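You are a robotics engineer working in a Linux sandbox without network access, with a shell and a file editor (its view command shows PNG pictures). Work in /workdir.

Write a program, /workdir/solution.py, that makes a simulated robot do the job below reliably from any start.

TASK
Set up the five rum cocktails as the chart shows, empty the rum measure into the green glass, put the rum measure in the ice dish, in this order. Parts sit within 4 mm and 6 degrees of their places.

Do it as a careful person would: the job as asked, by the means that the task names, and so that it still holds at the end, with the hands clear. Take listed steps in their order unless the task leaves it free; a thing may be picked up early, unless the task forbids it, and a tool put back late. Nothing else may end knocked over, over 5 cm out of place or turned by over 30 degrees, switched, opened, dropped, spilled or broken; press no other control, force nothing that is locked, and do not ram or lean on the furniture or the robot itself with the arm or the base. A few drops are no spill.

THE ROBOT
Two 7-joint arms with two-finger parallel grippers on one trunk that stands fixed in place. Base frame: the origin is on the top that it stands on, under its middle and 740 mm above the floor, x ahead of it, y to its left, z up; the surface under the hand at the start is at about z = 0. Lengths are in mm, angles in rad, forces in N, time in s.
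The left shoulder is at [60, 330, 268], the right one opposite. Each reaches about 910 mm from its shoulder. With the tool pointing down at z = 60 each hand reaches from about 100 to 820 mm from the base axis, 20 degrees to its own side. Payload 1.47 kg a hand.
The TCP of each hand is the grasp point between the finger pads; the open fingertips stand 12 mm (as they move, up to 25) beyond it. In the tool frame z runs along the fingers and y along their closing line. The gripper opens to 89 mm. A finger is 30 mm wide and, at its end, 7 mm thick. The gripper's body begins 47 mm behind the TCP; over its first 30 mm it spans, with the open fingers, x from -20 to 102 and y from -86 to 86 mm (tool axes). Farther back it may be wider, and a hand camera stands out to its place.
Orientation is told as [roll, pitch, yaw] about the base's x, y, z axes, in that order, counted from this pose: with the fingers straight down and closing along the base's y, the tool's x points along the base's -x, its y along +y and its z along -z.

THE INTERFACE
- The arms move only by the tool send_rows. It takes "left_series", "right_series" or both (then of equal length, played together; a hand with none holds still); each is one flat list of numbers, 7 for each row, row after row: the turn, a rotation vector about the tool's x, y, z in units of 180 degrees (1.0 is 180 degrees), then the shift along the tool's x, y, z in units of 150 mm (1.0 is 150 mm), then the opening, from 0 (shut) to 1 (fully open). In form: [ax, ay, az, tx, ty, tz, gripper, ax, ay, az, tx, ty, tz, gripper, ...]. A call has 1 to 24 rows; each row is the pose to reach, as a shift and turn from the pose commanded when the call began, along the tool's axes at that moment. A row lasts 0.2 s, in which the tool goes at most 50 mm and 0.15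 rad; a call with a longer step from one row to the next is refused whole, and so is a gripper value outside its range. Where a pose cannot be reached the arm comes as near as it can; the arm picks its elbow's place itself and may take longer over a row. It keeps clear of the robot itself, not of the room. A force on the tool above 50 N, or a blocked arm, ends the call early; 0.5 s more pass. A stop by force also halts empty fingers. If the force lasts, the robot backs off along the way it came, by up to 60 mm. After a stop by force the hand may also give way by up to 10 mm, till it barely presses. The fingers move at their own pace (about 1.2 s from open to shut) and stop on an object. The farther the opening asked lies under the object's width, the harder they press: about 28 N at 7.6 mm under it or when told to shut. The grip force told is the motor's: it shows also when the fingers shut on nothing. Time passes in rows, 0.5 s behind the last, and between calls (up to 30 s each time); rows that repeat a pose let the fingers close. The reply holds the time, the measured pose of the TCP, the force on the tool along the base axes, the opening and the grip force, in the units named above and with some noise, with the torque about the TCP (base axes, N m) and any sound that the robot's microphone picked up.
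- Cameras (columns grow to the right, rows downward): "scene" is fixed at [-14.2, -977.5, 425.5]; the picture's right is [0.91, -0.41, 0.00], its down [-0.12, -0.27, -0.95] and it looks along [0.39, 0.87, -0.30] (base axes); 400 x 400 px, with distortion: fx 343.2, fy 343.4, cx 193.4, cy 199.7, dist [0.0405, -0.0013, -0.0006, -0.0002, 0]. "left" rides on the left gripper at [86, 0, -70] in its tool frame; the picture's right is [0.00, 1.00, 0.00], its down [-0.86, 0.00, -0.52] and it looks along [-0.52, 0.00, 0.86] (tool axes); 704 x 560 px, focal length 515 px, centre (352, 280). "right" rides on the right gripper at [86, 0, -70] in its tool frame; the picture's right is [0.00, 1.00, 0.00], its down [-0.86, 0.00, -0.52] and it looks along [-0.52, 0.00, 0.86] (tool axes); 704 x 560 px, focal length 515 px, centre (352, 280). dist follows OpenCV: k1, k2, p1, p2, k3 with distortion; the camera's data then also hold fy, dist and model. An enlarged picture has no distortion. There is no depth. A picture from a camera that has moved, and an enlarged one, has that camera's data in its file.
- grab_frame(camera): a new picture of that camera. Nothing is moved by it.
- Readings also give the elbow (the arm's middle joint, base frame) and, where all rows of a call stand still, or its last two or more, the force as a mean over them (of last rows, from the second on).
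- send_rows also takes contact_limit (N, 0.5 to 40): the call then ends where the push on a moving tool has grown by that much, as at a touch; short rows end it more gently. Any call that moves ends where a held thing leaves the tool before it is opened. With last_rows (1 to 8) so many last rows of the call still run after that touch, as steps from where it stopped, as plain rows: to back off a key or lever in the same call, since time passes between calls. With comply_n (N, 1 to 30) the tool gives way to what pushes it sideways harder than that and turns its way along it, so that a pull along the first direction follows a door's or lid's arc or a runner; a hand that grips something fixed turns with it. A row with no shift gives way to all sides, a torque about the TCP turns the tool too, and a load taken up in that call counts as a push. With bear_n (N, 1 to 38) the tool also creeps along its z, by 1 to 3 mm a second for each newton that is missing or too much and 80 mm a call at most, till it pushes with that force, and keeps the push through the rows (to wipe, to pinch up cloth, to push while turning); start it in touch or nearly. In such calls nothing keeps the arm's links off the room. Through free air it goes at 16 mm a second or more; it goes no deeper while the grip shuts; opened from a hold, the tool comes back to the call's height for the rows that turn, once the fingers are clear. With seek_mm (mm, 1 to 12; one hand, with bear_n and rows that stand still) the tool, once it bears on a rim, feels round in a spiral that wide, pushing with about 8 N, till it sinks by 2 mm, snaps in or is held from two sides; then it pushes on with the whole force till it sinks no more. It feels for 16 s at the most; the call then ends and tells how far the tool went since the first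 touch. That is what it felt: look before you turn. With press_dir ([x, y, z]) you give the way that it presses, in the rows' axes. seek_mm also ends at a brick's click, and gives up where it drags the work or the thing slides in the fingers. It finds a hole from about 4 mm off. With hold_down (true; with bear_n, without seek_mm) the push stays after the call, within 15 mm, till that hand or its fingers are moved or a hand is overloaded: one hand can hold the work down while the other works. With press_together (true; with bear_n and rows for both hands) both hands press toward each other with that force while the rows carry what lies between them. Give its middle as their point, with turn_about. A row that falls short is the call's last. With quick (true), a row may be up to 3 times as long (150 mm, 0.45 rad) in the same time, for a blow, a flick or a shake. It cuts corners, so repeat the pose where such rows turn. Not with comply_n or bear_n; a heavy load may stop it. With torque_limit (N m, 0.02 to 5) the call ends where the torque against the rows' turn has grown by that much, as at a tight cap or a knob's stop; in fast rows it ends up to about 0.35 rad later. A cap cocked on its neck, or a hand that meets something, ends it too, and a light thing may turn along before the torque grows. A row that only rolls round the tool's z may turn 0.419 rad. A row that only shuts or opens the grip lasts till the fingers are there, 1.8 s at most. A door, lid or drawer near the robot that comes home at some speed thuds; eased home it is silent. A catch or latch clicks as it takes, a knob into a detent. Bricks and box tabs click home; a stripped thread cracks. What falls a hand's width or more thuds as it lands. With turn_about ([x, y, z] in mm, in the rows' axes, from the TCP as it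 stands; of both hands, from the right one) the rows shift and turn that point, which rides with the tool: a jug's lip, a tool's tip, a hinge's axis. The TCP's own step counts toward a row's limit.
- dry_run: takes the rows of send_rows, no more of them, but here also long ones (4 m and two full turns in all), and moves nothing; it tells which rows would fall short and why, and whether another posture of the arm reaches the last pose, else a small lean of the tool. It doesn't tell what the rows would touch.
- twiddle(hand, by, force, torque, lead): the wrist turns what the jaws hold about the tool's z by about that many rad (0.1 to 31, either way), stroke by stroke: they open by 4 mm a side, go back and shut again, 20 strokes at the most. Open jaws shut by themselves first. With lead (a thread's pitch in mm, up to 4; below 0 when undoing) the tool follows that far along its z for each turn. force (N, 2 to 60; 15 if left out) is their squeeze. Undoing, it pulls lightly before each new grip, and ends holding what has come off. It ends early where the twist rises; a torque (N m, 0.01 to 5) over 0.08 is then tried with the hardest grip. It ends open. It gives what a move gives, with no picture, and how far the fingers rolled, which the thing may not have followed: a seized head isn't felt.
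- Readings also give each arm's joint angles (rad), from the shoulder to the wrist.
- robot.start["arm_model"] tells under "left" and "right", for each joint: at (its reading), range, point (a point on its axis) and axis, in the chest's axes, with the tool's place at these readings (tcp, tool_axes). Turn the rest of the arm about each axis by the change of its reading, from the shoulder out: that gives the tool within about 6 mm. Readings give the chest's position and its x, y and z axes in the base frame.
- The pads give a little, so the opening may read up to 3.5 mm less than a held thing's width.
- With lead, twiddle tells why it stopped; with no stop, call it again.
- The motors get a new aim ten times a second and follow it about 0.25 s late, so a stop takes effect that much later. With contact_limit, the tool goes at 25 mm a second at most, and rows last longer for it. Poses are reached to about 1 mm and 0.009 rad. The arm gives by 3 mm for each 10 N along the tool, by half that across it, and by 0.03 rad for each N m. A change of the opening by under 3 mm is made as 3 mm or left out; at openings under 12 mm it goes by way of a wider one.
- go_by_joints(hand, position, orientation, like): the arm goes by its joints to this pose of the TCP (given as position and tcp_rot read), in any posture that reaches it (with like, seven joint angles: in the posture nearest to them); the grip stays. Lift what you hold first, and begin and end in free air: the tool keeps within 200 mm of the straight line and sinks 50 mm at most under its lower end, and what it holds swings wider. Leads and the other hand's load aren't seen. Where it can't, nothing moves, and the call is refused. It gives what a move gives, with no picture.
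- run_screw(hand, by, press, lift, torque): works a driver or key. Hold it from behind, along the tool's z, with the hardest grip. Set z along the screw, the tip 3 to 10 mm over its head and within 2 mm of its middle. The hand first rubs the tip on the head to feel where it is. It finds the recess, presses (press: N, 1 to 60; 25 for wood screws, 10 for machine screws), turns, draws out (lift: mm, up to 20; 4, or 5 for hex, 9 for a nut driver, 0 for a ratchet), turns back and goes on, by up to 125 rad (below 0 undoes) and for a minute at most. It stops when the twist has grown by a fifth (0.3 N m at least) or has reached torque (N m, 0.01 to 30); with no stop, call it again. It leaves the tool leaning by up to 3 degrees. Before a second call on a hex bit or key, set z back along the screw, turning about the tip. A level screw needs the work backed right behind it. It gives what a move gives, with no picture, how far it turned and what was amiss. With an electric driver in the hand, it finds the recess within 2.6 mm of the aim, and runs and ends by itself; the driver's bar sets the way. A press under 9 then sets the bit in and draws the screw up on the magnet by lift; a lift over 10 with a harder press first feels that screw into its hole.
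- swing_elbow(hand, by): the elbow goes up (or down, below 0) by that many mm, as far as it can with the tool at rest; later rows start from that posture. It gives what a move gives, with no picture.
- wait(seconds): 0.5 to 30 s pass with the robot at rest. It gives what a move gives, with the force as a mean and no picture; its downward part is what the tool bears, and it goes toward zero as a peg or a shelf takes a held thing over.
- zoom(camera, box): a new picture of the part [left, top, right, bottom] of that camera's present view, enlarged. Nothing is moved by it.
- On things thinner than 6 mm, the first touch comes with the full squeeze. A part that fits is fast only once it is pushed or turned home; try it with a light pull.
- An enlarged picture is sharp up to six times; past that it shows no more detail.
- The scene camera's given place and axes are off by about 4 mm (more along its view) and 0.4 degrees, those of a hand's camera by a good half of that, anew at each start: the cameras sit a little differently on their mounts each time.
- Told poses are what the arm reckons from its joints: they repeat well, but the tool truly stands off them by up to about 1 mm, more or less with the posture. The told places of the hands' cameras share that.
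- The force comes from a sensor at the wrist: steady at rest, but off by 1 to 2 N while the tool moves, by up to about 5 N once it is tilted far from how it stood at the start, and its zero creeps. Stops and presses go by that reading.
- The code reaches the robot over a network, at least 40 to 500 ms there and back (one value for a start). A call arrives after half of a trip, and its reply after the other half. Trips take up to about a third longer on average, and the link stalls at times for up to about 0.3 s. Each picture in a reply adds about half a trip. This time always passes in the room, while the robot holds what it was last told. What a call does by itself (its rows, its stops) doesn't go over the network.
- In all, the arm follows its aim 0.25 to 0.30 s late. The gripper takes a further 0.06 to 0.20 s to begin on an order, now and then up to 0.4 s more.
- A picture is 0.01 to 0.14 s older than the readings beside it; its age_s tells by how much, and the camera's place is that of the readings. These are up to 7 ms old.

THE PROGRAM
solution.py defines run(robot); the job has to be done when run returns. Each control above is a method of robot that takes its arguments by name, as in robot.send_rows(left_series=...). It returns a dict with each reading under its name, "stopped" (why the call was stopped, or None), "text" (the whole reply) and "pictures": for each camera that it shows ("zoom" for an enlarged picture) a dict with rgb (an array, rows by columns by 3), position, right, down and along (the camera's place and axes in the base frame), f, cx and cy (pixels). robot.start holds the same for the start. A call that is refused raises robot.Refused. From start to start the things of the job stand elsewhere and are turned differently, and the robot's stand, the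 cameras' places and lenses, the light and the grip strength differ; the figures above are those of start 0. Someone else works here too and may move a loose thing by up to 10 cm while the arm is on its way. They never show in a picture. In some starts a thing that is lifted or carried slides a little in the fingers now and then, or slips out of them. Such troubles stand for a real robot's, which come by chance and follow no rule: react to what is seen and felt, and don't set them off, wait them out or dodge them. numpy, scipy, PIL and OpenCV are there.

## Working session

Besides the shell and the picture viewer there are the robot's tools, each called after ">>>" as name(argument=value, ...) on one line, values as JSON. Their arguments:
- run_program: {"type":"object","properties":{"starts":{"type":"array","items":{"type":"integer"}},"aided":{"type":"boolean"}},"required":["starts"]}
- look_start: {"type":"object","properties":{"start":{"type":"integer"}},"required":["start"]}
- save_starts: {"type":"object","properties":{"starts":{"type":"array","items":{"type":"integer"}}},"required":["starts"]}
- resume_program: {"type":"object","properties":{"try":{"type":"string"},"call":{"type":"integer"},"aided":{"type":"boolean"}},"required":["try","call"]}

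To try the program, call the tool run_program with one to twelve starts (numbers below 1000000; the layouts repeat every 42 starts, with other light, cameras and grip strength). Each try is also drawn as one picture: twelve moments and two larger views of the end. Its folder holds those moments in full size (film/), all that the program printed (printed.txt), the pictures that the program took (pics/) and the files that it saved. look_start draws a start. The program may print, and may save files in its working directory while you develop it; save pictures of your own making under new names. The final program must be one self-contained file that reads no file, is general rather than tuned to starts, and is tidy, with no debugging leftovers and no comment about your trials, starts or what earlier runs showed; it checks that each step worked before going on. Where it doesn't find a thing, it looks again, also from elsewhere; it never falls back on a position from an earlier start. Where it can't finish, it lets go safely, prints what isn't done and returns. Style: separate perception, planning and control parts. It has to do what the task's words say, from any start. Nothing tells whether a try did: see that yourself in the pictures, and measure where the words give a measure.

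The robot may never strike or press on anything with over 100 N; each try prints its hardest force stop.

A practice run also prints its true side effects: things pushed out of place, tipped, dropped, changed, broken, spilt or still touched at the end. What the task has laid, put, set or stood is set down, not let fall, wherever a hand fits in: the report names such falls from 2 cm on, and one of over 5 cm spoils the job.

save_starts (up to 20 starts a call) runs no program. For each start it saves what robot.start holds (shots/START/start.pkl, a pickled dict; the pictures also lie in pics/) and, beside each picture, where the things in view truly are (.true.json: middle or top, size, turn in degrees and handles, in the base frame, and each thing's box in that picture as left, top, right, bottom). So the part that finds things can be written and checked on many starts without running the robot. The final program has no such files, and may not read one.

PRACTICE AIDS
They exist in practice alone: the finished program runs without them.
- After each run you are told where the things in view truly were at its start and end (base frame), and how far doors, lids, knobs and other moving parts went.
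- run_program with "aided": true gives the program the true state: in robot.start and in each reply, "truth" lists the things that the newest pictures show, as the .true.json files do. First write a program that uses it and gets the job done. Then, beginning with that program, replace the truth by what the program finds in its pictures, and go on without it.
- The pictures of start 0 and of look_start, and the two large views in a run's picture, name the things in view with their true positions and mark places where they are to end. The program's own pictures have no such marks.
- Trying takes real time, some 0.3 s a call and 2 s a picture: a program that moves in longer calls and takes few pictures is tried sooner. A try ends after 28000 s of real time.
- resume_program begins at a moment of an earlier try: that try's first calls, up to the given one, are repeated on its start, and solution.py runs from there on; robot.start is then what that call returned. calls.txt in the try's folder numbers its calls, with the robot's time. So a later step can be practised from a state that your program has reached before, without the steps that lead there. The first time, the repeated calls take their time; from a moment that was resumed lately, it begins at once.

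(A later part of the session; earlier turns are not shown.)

>>> run_program(starts=[238,13,303,316,51,105,312,39,4,28], aided=true)

```text
start 238: the program ran to its end; ended at 837 s after 465 calls; force stops 0; side effects: none; picture: runs/051_start238/film.png
truly, at the start (base frame, mm): tasting board middle [276.0, 8.0, 11.0], turned -88.0 degrees; green glass middle [436.0, -73.0, 41.0], turned -125.0 degrees; ice block middle [279.0, 363.0, 20.0], turned -25.0 degrees; lime wheel middle [256.0, -311.0, 27.0], turned -100.0 degrees; blue glass middle [500.0, 429.0, 41.0], turned 23.0 degrees; ice block middle [336.0, 346.0, 20.0], turned -18.0 degrees; lime wheel middle [190.0, -298.0, 27.0], turned -100.0 degrees; orange glass middle [437.0, 27.0, 41.0], turned -8.0 degrees; ice block middle [296.0, 420.0, 20.0], turned -11.0 degrees; orange wheel middle [323.0, -323.0, 33.0], turned -100.0 degrees; yellow glass middle [416.0, -186.0, 41.0], turned -169.0 degrees; pineapple wedge middle [223.0, -305.0, 27.0], turned -100.0 degrees; red glass middle [421.0, 132.0, 41.0], turned -66.0 degrees; lemon wheel middle [290.0, -317.0, 30.0], turned -100.0 degrees; rum measure middle [419.0, 260.0, 28.0], turned -91.0 degrees; dish top [316.0, 383.0, 4.0], turned -16.0 degrees
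truly, at the end (base frame, mm): tasting board middle [276.0, 8.0, 11.0], turned -88.0 degrees; green glass middle [282.0, 192.0, 54.0], turned -95.0 degrees; ice block middle [287.0, 9.0, 43.0], turned 52.0 degrees; lime wheel middle [297.0, 169.0, 92.0], turned -58.0 degrees; blue glass middle [285.0, 100.0, 54.0], turned 174.0 degrees; lime wheel middle [299.0, 77.0, 92.0], turned -57.0 degrees; orange glass middle [287.0, 8.0, 54.0], turned 97.0 degrees; ice block middle [285.0, 100.0, 43.0], turned -63.0 degrees; orange wheel middle [301.0, -14.0, 92.0], turned -58.0 degrees; yellow glass middle [291.0, -84.0, 54.0], turned -168.0 degrees; pineapple wedge middle [305.0, -107.0, 93.0], turned -58.0 degrees; red glass middle [294.0, -176.0, 54.0], turned -82.0 degrees; lemon wheel middle [309.0, -199.0, 92.0], turned -58.0 degrees; rum measure middle [318.0, 383.0, 32.0], turned -60.0 degrees; dish top [316.0, 383.0, 4.0], turned -16.0 degrees
[465] All done.

start 13: the program ran to its end; ended at 333 s after 199 calls; force stops 0; side effects: none; picture: runs/051_start13/film.png
truly, at the start (base frame, mm): tasting board middle [212.0, -21.0, 11.0], turned 99.0 degrees; green glass middle [392.0, -127.0, 41.0], turned -98.0 degrees; ice block middle [364.0, 393.0, 20.0], turned -15.0 degrees; lime wheel middle [400.0, -344.0, 27.0], turned -98.0 degrees; blue glass middle [365.0, 194.0, 41.0], turned -70.0 degrees; ice block middle [423.0, 387.0, 20.0], turned -8.0 degrees; lime wheel middle [332.0, -334.0, 27.0], turned -98.0 degrees; orange glass middle [419.0, -24.0, 41.0], turned -1.0 degrees; ice block middle [370.0, 453.0, 20.0], turned -1.0 degrees; orange wheel middle [467.0, -353.0, 33.0], turned -98.0 degrees; yellow glass middle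 [415.0, -221.0, 41.0], turned 174.0 degrees; pineapple wedge middle [366.0, -339.0, 27.0], turned -98.0 degrees; red glass middle [357.0, 101.0, 41.0], turned 89.0 degrees; lemon wheel middle [433.0, -348.0, 30.0], turned -98.0 degrees; rum measure middle [230.0, 374.0, 28.0], turned 58.0 degrees; dish top [397.0, 420.0, 4.0], turned -6.0 degrees
truly, at the end (base frame, mm): tasting board middle [212.0, -21.0, 11.0], turned 99.0 degrees; green glass middle [392.0, -127.0, 41.0], turned -98.0 degrees; ice block middle [364.0, 393.0, 20.0], turned -15.0 degrees; lime wheel middle [400.0, -344.0, 27.0], turned -98.0 degrees; blue glass middle [365.0, 194.0, 41.0], turned -70.0 degrees; ice block middle [423.0, 387.0, 20.0], turned -8.0 degrees; lime wheel middle [332.0, -334.0, 27.0], turned -98.0 degrees; orange glass middle [419.0, -24.0, 41.0], turned -1.0 degrees; ice block middle [370.0, 453.0, 20.0], turned -1.0 degrees; orange wheel middle [467.0, -353.0, 33.0], turned -98.0 degrees; yellow glass middle [415.0, -221.0, 41.0], turned 174.0 degrees; pineapple wedge middle [366.0, -339.0, 27.0], turned -98.0 degrees; red glass middle [357.0, 101.0, 41.0], turned 89.0 degrees; lemon wheel middle [433.0, -348.0, 30.0], turned -98.0 degrees; rum measure middle [230.0, 374.0, 28.0], turned 58.0 degrees; dish top [397.0, 420.0, 4.0], turned -6.0 degrees
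[66] Trouble: there is no sign of the orange glass.
[132] Trouble: there is no sign of the orange glass.
[198] Trouble: there is no sign of the orange glass.
[199] Not done: put the green glass on the board; put the blue glass on the board; put the orange glass on the board; put the yellow glass on the board; put the red glass on the board; put ice into th

start 303: the program ran to its end; ended at 856 s after 477 calls; force stops 0; side effects: none; picture: runs/051_start303/film.png
truly, at the start (base frame, mm): tasting board middle [261.0, 171.0, 11.0], turned -80.0 degrees; green glass middle [437.0, -28.0, 41.0], turned 177.0 degrees; lime wheel middle [279.0, -249.0, 27.0], turned -74.0 degrees; blue glass middle [404.0, 122.0, 41.0], turned 89.0 degrees; lime wheel middle [213.0, -267.0, 27.0], turned -74.0 degrees; orange glass middle [490.0, 120.0, 41.0], turned 91.0 degrees; ice block middle [177.0, 597.0, 20.0], turned -21.0 degrees; orange wheel middle [344.0, -231.0, 33.0], turned -74.0 degrees; yellow glass middle [466.0, -181.0, 41.0], turned -40.0 degrees; pineapple wedge middle [246.0, -258.0, 27.0], turned -74.0 degrees; red glass middle [448.0, 228.0, 41.0], turned 79.0 degrees; lemon wheel middle [311.0, -240.0, 30.0], turned -74.0 degrees; rum measure middle [421.0, 388.0, 28.0], turned -2.0 degrees; recipe chart middle [655.0, 357.0, 133.0], turned -90.0 degrees
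truly, at the end (base frame, mm): tasting board middle [261.0, 171.0, 11.0], turned -80.0 degrees; green glass middle [239.0, 354.0, 54.0], turned -3.0 degrees; ice block middle [256.0, 262.0, 43.0], turned -145.0 degrees; lime wheel middle [256.0, 333.0, 92.0], turned 130.0 degrees; blue glass middle [255.0, 264.0, 54.0], turned 119.0 degrees; ice block middle [274.0, 174.0, 43.0], turned -118.0 degrees; lime wheel middle [273.0, 243.0, 92.0], turned -50.0 degrees; orange glass middle [273.0, 173.0, 54.0], turned -28.0 degrees; orange wheel middle [290.0, 153.0, 92.0], turned -50.0 degrees; yellow glass middle [290.0, 82.0, 54.0], turned 95.0 degrees; pineapple wedge middle [307.0, 62.0, 93.0], turned -50.0 degrees; red glass middle [306.0, -8.0, 54.0], turned -176.0 degrees; lemon wheel middle [323.0, -29.0, 92.0], turned -50.0 degrees; rum measure middle [191.0, 557.0, 32.0], turned 28.0 degrees; dish top [191.0, 556.0, 4.0], turned -26.0 degrees; ice dish middle [191.0, 556.0, 7.0], turned -26.0 degrees
[477] All done.

start 316: the program ran to its end; ended at 758 s after 477 calls; force stops 0; side effects: none; picture: runs/051_start316/film.png
truly, at the start (base frame, mm): tasting board middle [272.0, 28.0, 11.0], turned -93.0 degrees; green glass middle [424.0, -236.0, 41.0], turned -91.0 degrees; ice block middle [225.0, 514.0, 20.0], turned 165.0 degrees; lime wheel middle [259.0, -277.0, 27.0], turned -87.0 degrees; blue glass middle [489.0, 341.0, 41.0], turned 74.0 degrees; ice block middle [165.0, 520.0, 20.0], turned 172.0 degrees; lime wheel middle [191.0, -281.0, 27.0], turned -87.0 degrees; orange glass middle [508.0, 14.0, 41.0], turned 3.0 degrees; ice block middle [219.0, 455.0, 20.0], turned 179.0 degrees; orange wheel middle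 [327.0, -274.0, 33.0], turned -87.0 degrees; yellow glass middle [452.0, -69.0, 41.0], turned -92.0 degrees; pineapple wedge middle [225.0, -279.0, 27.0], turned -87.0 degrees; red glass middle [437.0, 106.0, 41.0], turned -49.0 degrees; lemon wheel middle [293.0, -276.0, 30.0], turned -87.0 degrees; rum measure middle [388.0, 465.0, 28.0], turned -101.0 degrees; dish top [192.0, 487.0, 4.0], turned 174.0 degrees
truly, at the end (base frame, mm): tasting board middle [272.0, 28.0, 11.0], turned -93.0 degrees; green glass middle [294.0, 211.0, 54.0], turned -46.0 degrees; red glass middle [274.0, -156.0, 54.0], turned 56.0 degrees; lemon wheel middle [287.0, -181.0, 92.0], turned -63.0 degrees; rum measure middle [192.0, 487.0, 32.0], turned -56.0 degrees; dish top [192.0, 487.0, 4.0], turned 174.0 degrees; ice dish middle [192.0, 487.0, 7.0], turned 174.0 degrees
[477] All done.

start 51: the program ran to its end; ended at 894 s after 504 calls; force stops 0; side effects: none; picture: runs/051_start51/film.png
truly, at the start (base frame, mm): tasting board middle [261.0, 171.0, 11.0], turned -80.0 degrees; green glass middle [437.0, -28.0, 41.0], turned 177.0 degrees; lime wheel middle [279.0, -249.0, 27.0], turned -74.0 degrees; blue glass middle [404.0, 122.0, 41.0], turned 89.0 degrees; lime wheel middle [213.0, -267.0, 27.0], turned -74.0 degrees; orange glass middle [490.0, 120.0, 41.0], turned 91.0 degrees; ice block middle [177.0, 597.0, 20.0], turned -21.0 degrees; orange wheel middle [344.0, -231.0, 33.0], turned -74.0 degrees; yellow glass middle [466.0, -181.0, 41.0], turned -40.0 degrees; pineapple wedge middle [246.0, -258.0, 27.0], turned -74.0 degrees; red glass middle [448.0, 228.0, 41.0], turned 79.0 degrees; lemon wheel middle [311.0, -240.0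, 30.0], turned -74.0 degrees; rum measure middle [421.0, 388.0, 28.0], turned -2.0 degrees; garnish rack middle [279.0, -249.0, 9.0], turned -74.0 degrees
truly, at the end (base frame, mm): tasting board middle [261.0, 171.0, 11.0], turned -80.0 degrees; green glass middle [240.0, 353.0, 54.0], turned -2.0 degrees; lime wheel middle [258.0, 333.0, 92.0], turned 130.0 degrees; blue glass middle [257.0, 263.0, 54.0], turned 115.0 degrees; lime wheel middle [274.0, 243.0, 92.0], turned -50.0 degrees; orange glass middle [273.0, 173.0, 54.0], turned -28.0 degrees; orange wheel middle [290.0, 152.0, 92.0], turned -50.0 degrees; yellow glass middle [290.0, 82.0, 54.0], turned 94.0 degrees; pineapple wedge middle [307.0, 61.0, 93.0], turned -50.0 degrees; red glass middle [306.0, -8.0, 54.0], turned -176.0 degrees; lemon wheel middle [323.0, -29.0, 92.0], turned -50.0 degrees; rum measure middle [191.0, 556.0, 32.0], turned 28.0 degrees; dish top [191.0, 556.0, 4.0], turned -26.0 degrees; ice dish middle [191.0, 556.0, 7.0], turned -26.0 degrees
[504] All done.

start 105: the program ran to its end; ended at 861 s after 516 calls; force stops 0; side effects: none; picture: runs/051_start105/film.png
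truly, at the start (base frame, mm): tasting board middle [220.0, 72.0, 11.0], turned -91.0 degrees; green glass middle [419.0, -49.0, 41.0], turned 148.0 degrees; ice block middle [163.0, 480.0, 20.0], turned -101.0 degrees; lime wheel middle [375.0, -284.0, 27.0], turned -78.0 degrees; blue glass middle [416.0, 295.0, 41.0], turned 135.0 degrees; ice block middle [161.0, 420.0, 20.0], turned -94.0 degrees; lime wheel middle [309.0, -299.0, 27.0], turned -78.0 degrees; orange glass middle [403.0, 47.0, 41.0], turned -15.0 degrees; ice block middle [223.0, 477.0, 20.0], turned -87.0 degrees; orange wheel middle [442.0, -270.0, 33.0], turned -78.0 degrees; yellow glass middle [332.0, -158.0, 41.0], turned -168.0 degrees; pineapple wedge middle [342.0, -292.0, 27.0], turned -78.0 degrees; red glass middle [394.0, 173.0, 41.0], turned -61.0 degrees; lemon wheel middle [408.0, -277.0, 30.0], turned -78.0 degrees; rum measure middle [441.0, 394.0, 28.0], turned 140.0 degrees; dish top [192.0, 449.0, 4.0], turned -92.0 degrees
truly, at the end (base frame, mm): tasting board middle [220.0, 72.0, 11.0], turned -91.0 degrees; green glass middle [235.0, 254.0, 54.0], turned -153.0 degrees; lime wheel middle [248.0, 231.0, 92.0], turned 119.0 degrees; blue glass middle [233.0, 163.0, 54.0], turned -90.0 degrees; lime wheel middle [247.0, 140.0, 92.0], turned -61.0 degrees; orange glass middle [231.0, 72.0, 54.0], turned -18.0 degrees; orange wheel middle [244.0, 49.0, 92.0], turned 119.0 degrees; yellow glass middle [230.0, -20.0, 54.0], turned -137.0 degrees; pineapple wedge middle [243.0, -43.0, 93.0], turned 119.0 degrees; red glass middle [228.0, -113.0, 54.0], turned -75.0 degrees; lemon wheel middle [241.0, -137.0, 92.0], turned 119.0 degrees; rum measure middle [192.0, 449.0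, 32.0], turned 144.0 degrees; dish top [192.0, 449.0, 4.0], turned -92.0 degrees; ice dish middle [192.0, 449.0, 7.0], turned -92.0 degrees
[97] Trouble: the orange glass is not where it was.
[113] Trouble: that is the yellow glass.
[119] Trouble: that is the yellow glass.
[516] All done.

start 312: the program ran to its end; ended at 768 s after 480 calls; force stops 0; side effects: none; picture: runs/051_start312/film.png
truly, at the start (base frame, mm): tasting board middle [224.0, 116.0, 11.0], turned 82.0 degrees; green glass middle [391.0, -12.0, 41.0], turned -29.0 degrees; ice block middle [191.0, 472.0, 20.0], turned 106.0 degrees; lime wheel middle [433.0, -247.0, 27.0], turned -99.0 degrees; blue glass middle [445.0, 404.0, 41.0], turned -154.0 degrees; ice block middle [166.0, 527.0, 20.0], turned 113.0 degrees; lime wheel middle [366.0, -236.0, 27.0], turned -99.0 degrees; orange glass middle [371.0, 241.0, 41.0], turned 0.0 degrees; ice block middle [137.0, 447.0, 20.0], turned 120.0 degrees; orange wheel middle [500.0, -258.0, 33.0], turned -99.0 degrees; yellow glass middle [491.0, -58.0, 41.0], turned 91.0 degrees; pineapple wedge middle [399.0, -241.0, 27.0], turned -99.0 degrees; red glass middle [468.0, 217.0, 41.0], turned 163.0 degrees; lemon wheel middle [467.0, -252.0, 30.0], turned -99.0 degrees; rum measure middle [483.0, 301.0, 28.0], turned 43.0 degrees; dish top [151.0, 487.0, 4.0], turned 115.0 degrees
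truly, at the end (base frame, mm): tasting board middle [224.0, 116.0, 11.0], turned 82.0 degrees; green glass middle [186.0, -64.0, 54.0], turned -14.0 degrees; blue glass middle [199.0, 27.0, 54.0], turned 99.0 degrees; orange glass middle [213.0, 116.0, 54.0], turned 13.0 degrees; orange wheel middle [204.0, 141.0, 92.0], turned -68.0 degrees; yellow glass middle [226.0, 208.0, 54.0], turned -14.0 degrees; pineapple wedge middle [216.0, 233.0, 93.0], turned 112.0 degrees; red glass middle [238.0, 300.0, 54.0], turned 133.0 degrees; lemon wheel middle [228.0, 324.0, 92.0], turned 112.0 degrees; rum measure middle [152.0, 487.0, 32.0], turned 177.0 degrees; dish top [151.0, 487.0, 4.0], turned 115.0 degrees; ice dish middle [151.0, 487.0, 7.0], turned 115.0 degrees
[480] All done.

start 39: the program ran to its end; ended at 876 s after 506 calls; force stops 0; side effects: none; picture: runs/051_start39/film.png
truly, at the start (base frame, mm): tasting board middle [272.0, 43.0, 11.0], turned -88.0 degrees; green glass middle [522.0, 2.0, 41.0], turned -54.0 degrees; ice block middle [336.0, 418.0, 20.0], turned 151.0 degrees; lime wheel middle [297.0, -358.0, 27.0], turned -72.0 degrees; blue glass middle [407.0, 263.0, 41.0], turned -169.0 degrees; ice block middle [279.0, 438.0, 20.0], turned 158.0 degrees; lime wheel middle [232.0, -378.0, 27.0], turned -72.0 degrees; orange glass middle [391.0, 55.0, 41.0], turned -5.0 degrees; ice block middle [315.0, 361.0, 20.0], turned 165.0 degrees; orange wheel middle [361.0, -337.0, 33.0], turned -72.0 degrees; yellow glass middle [440.0, -112.0, 41.0], turned 66.0 degrees; pineapple wedge middle [264.0, -368.0, 27.0], turned -72.0 degrees; red glass middle [401.0, 151.0, 41.0], turned -3.0 degrees; lemon wheel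 middle [329.0, -347.0, 30.0], turned -72.0 degrees; rum measure middle [426.0, 366.0, 28.0], turned 12.0 degrees; dish top [297.0, 400.0, 4.0], turned 160.0 degrees
truly, at the end (base frame, mm): tasting board middle [272.0, 43.0, 11.0], turned -88.0 degrees; green glass middle [278.0, 228.0, 54.0], turned -159.0 degrees; lime wheel middle [292.0, 204.0, 92.0], turned 122.0 degrees; blue glass middle [282.0, 136.0, 54.0], turned -169.0 degrees; lime wheel middle [296.0, 113.0, 92.0], turned 122.0 degrees; orange glass middle [284.0, 43.0, 54.0], turned 10.0 degrees; orange wheel middle [298.0, 21.0, 92.0], turned 121.0 degrees; yellow glass middle [287.0, -49.0, 54.0], turned 171.0 degrees; pineapple wedge middle [302.0, -71.0, 93.0], turned 122.0 degrees; red glass middle [289.0, -140.0, 54.0], turned -33.0 degrees; lemon wheel middle [304.0, -162.0, 92.0], turned 121.0 degrees; rum measure middle [298.0, 398.0, 32.0], turned -1.0 degrees; dish top [297.0, 400.0, 4.0], turned 160.0 degrees
[506] All done.

start 4: the program ran to its end; ended at 801 s after 528 calls; force stops 0; side effects: none; picture: runs/051_start4/film.png
truly, at the start (base frame, mm): tasting board middle [286.0, -82.0, 11.0], turned -92.0 degrees; green glass middle [512.0, -148.0, 41.0], turned 100.0 degrees; ice block middle [402.0, 241.0, 20.0], turned -17.0 degrees; lime wheel middle [310.0, -424.0, 27.0], turned -89.0 degrees; blue glass middle [248.0, 301.0, 41.0], turned 179.0 degrees; ice block middle [461.0, 233.0, 20.0], turned -10.0 degrees; lime wheel middle [242.0, -425.0, 27.0], turned -89.0 degrees; orange glass middle [417.0, -128.0, 41.0], turned -141.0 degrees; ice block middle [410.0, 300.0, 20.0], turned -3.0 degrees; orange wheel middle [378.0, -423.0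, 33.0], turned -89.0 degrees; yellow glass middle [425.0, -216.0, 41.0], turned -175.0 degrees; pineapple wedge middle [276.0, -425.0, 27.0], turned -89.0 degrees; red glass middle [430.0, 87.0, 41.0], turned 64.0 degrees; lemon wheel middle [344.0, -424.0, 30.0], turned -89.0 degrees; rum measure middle [430.0, 418.0, 28.0], turned 163.0 degrees; dish top [435.0, 267.0, 4.0], turned -8.0 degrees
truly, at the end (base frame, mm): tasting board middle [286.0, -82.0, 11.0], turned -92.0 degrees; green glass middle [303.0, 101.0, 54.0], turned -125.0 degrees; lime wheel middle [316.0, 79.0, 92.0], turned 118.0 degrees; blue glass middle [301.0, 10.0, 54.0], turned -166.0 degrees; ice block middle [299.0, -83.0, 43.0], turned -131.0 degrees; orange glass middle [299.0, -83.0, 54.0], turned -133.0 degrees; ice block middle [301.0, 10.0, 43.0], turned -157.0 degrees; yellow glass middle [296.0, -175.0, 54.0], turned -175.0 degrees; red glass middle [293.0, -266.0, 54.0], turned 34.0 degrees; lemon wheel middle [306.0, -290.0, 92.0], turned -62.0 degrees
[196] Trouble: the ice is not where it was.
[528] All done.

start 28: the program ran to its end; ended at 774 s after 477 calls; force stops 0; side effects: none; picture: runs/051_start28/film.png
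truly, at the start (base frame, mm): tasting board middle [276.0, 8.0, 11.0], turned -88.0 degrees; green glass middle [436.0, -73.0, 41.0], turned -125.0 degrees; ice block middle [279.0, 363.0, 20.0], turned -25.0 degrees; lime wheel middle [256.0, -311.0, 27.0], turned -100.0 degrees; blue glass middle [500.0, 429.0, 41.0], turned 23.0 degrees; ice block middle [336.0, 346.0, 20.0], turned -18.0 degrees; lime wheel middle [190.0, -298.0, 27.0], turned -100.0 degrees; orange glass middle [437.0, 27.0, 41.0], turned -8.0 degrees; ice block middle [296.0, 420.0, 20.0], turned -11.0 degrees; orange wheel middle [323.0, -323.0, 33.0], turned -100.0 degrees; yellow glass middle [416.0, -186.0, 41.0], turned -169.0 degrees; pineapple wedge middle [223.0, -305.0, 27.0], turned -100.0 degrees; red glass middle [421.0, 132.0, 41.0], turned -66.0 degrees; lemon wheel middle [290.0, -317.0, 30.0], turned -100.0 degrees; rum measure middle [419.0, 260.0, 28.0], turned -91.0 degrees; dish top [316.0, 383.0, 4.0], turned -16.0 degrees
truly, at the end (base frame, mm): tasting board middle [276.0, 8.0, 11.0], turned -88.0 degrees; green glass middle [281.0, 192.0, 54.0], turned -95.0 degrees; ice block middle [286.0, 9.0, 43.0], turned 51.0 degrees; lime wheel middle [297.0, 169.0, 92.0], turned -58.0 degrees; blue glass middle [284.0, 98.0, 54.0], turned 178.0 degrees; lime wheel middle [301.0, 78.0, 92.0], turned -53.0 degrees; orange glass middle [288.0, 9.0, 54.0], turned 96.0 degrees; ice block middle [284.0, 97.0, 43.0], turned -58.0 degrees; orange wheel middle [302.0, -14.0, 92.0], turned -58.0 degrees; yellow glass middle [290.0, -84.0, 54.0], turned -169.0 degrees; pineapple wedge middle [305.0, -107.0, 93.0], turned -58.0 degrees; red glass middle [294.0, -176.0, 54.0],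 turned -81.0 degrees; lemon wheel middle [309.0, -199.0, 92.0], turned -58.0 degrees; rum measure middle [316.0, 382.0, 32.0], turned -61.0 degrees; dish top [316.0, 383.0, 4.0], turned -16.0 degrees
[477] All done.
```

```bash
cd /workdir; python3 tools/judge.py runs/051_start* 2>&1 | cut -c1-260; head -12 runs/051_start13/log.txt | cut -c1-400; echo; grep -n -A12 "== garnish blue" runs/051_start28/log.txt | cut -c1-220
```

```text
051_start105   1/1.0/43   1/2.2/43   0/2.2/43  0/1.1  0/1.2  0/1.1  0/1.1  0/0.3
051_start13  - - - - - - - -
051_start238   0/0.0/43   0/0.0/43   0/1.0/43  0/0.5  1/0.7  0/1.4  0/0.7  0/0.5
051_start28    0/1.4/43   5/1.0/43  -1/2.0/43  0/1.5  5/4.1  0/0.7  0/0.5  0/0.5
051_start303   0/1.4/43   0/2.2/43   2/1.4/43  0/0.7  0/0.3  0/1.3  0/1.3  0/0.7
051_start312   2/1.0/43   0/1.0/43   0/1.4/43  0/0.6  0/0.6  0/1.4  0/0.6  0/1.5
051_start316  -1/2.0/43   2/1.4/43   0/1.4/43  0/0.7  0/1.6  0/0.7  0/0.7  0/0.7
051_start39    0/1.4/43  -1/0.0/43  -1/1.0/43  0/0.9  0/0.7 -1/1.4  0/1.4 -1/1.4
051_start4     1/1.0/43   0/0.0/43   1/0.0/43  0/2.3  0/1.3  0/0.3  0/1.7  0/0.3
051_start51    0/2.2/43   1/0.0/43   1/1.0/43  0/1.1  0/1.3  0/0.7  0/0.7  0/0.7
[0] == place_glass green
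[14]   ELBOW 454 68 517
[23]   ELBOW 449 68 514
[30] cand board [212.75 -21.45] 0.81 True
[30] cand board [ 227.33 -112.23] 0.66 False
[30] cand board [198.23  69.28] 0.65 False
[30] cand board [ 241.94 -202.98] 0.53 False
[30] cand dish [397.28 419.48] 0.72 True
[30] cand dish [389.08 420.6 ] 0.58 False
[30] cand dish [395.71 411.13] 0.42 False
[30] cand dish [ 576.03 -407.48] 0.38 True
[30] cand rack [ 400.38 -343.42] 0.82 True

110:[306] == garnish blue
111-[313] plan right -0.65 1.3
112-[317]   out of sight rack
113-[319]   loc lime [-1.4  -0.63 -0.33] 0.0 s0.79 m0.17 v1.00
114-[330]   loc blue glass [-1.51  1.55  0.37] 0.0 s0.72 m0.00 v0.60
115-[332]   loc blue glass [ 0.21 -0.15  0.41] 0.0 s0.74 m0.10 v1.00
116-[336]   insert [0. 0. 0.] [ 0.89  0.05 -0.14] [-0.1  0.3 -0.5]
117-[339]   loc lime [ 2.55 -2.3  -0.3 ] 0.0 s0.54 m0.09 v1.00
118-[339] == garnish orange
119-[342] plan right 0.0 2.14
120-[346]   loc rack [-1.09  0.63 -0.11] -0.4 s0.76 m0.51 v1.00
121-[346]   loc orange [-0.45 -1.12 -0.04] 0.0 s0.69 m0.36 v1.00
122-[348]   loc orange [ 0.3   0.48 -0.08] 0.0 s0.72 m0.33 v1.00
```

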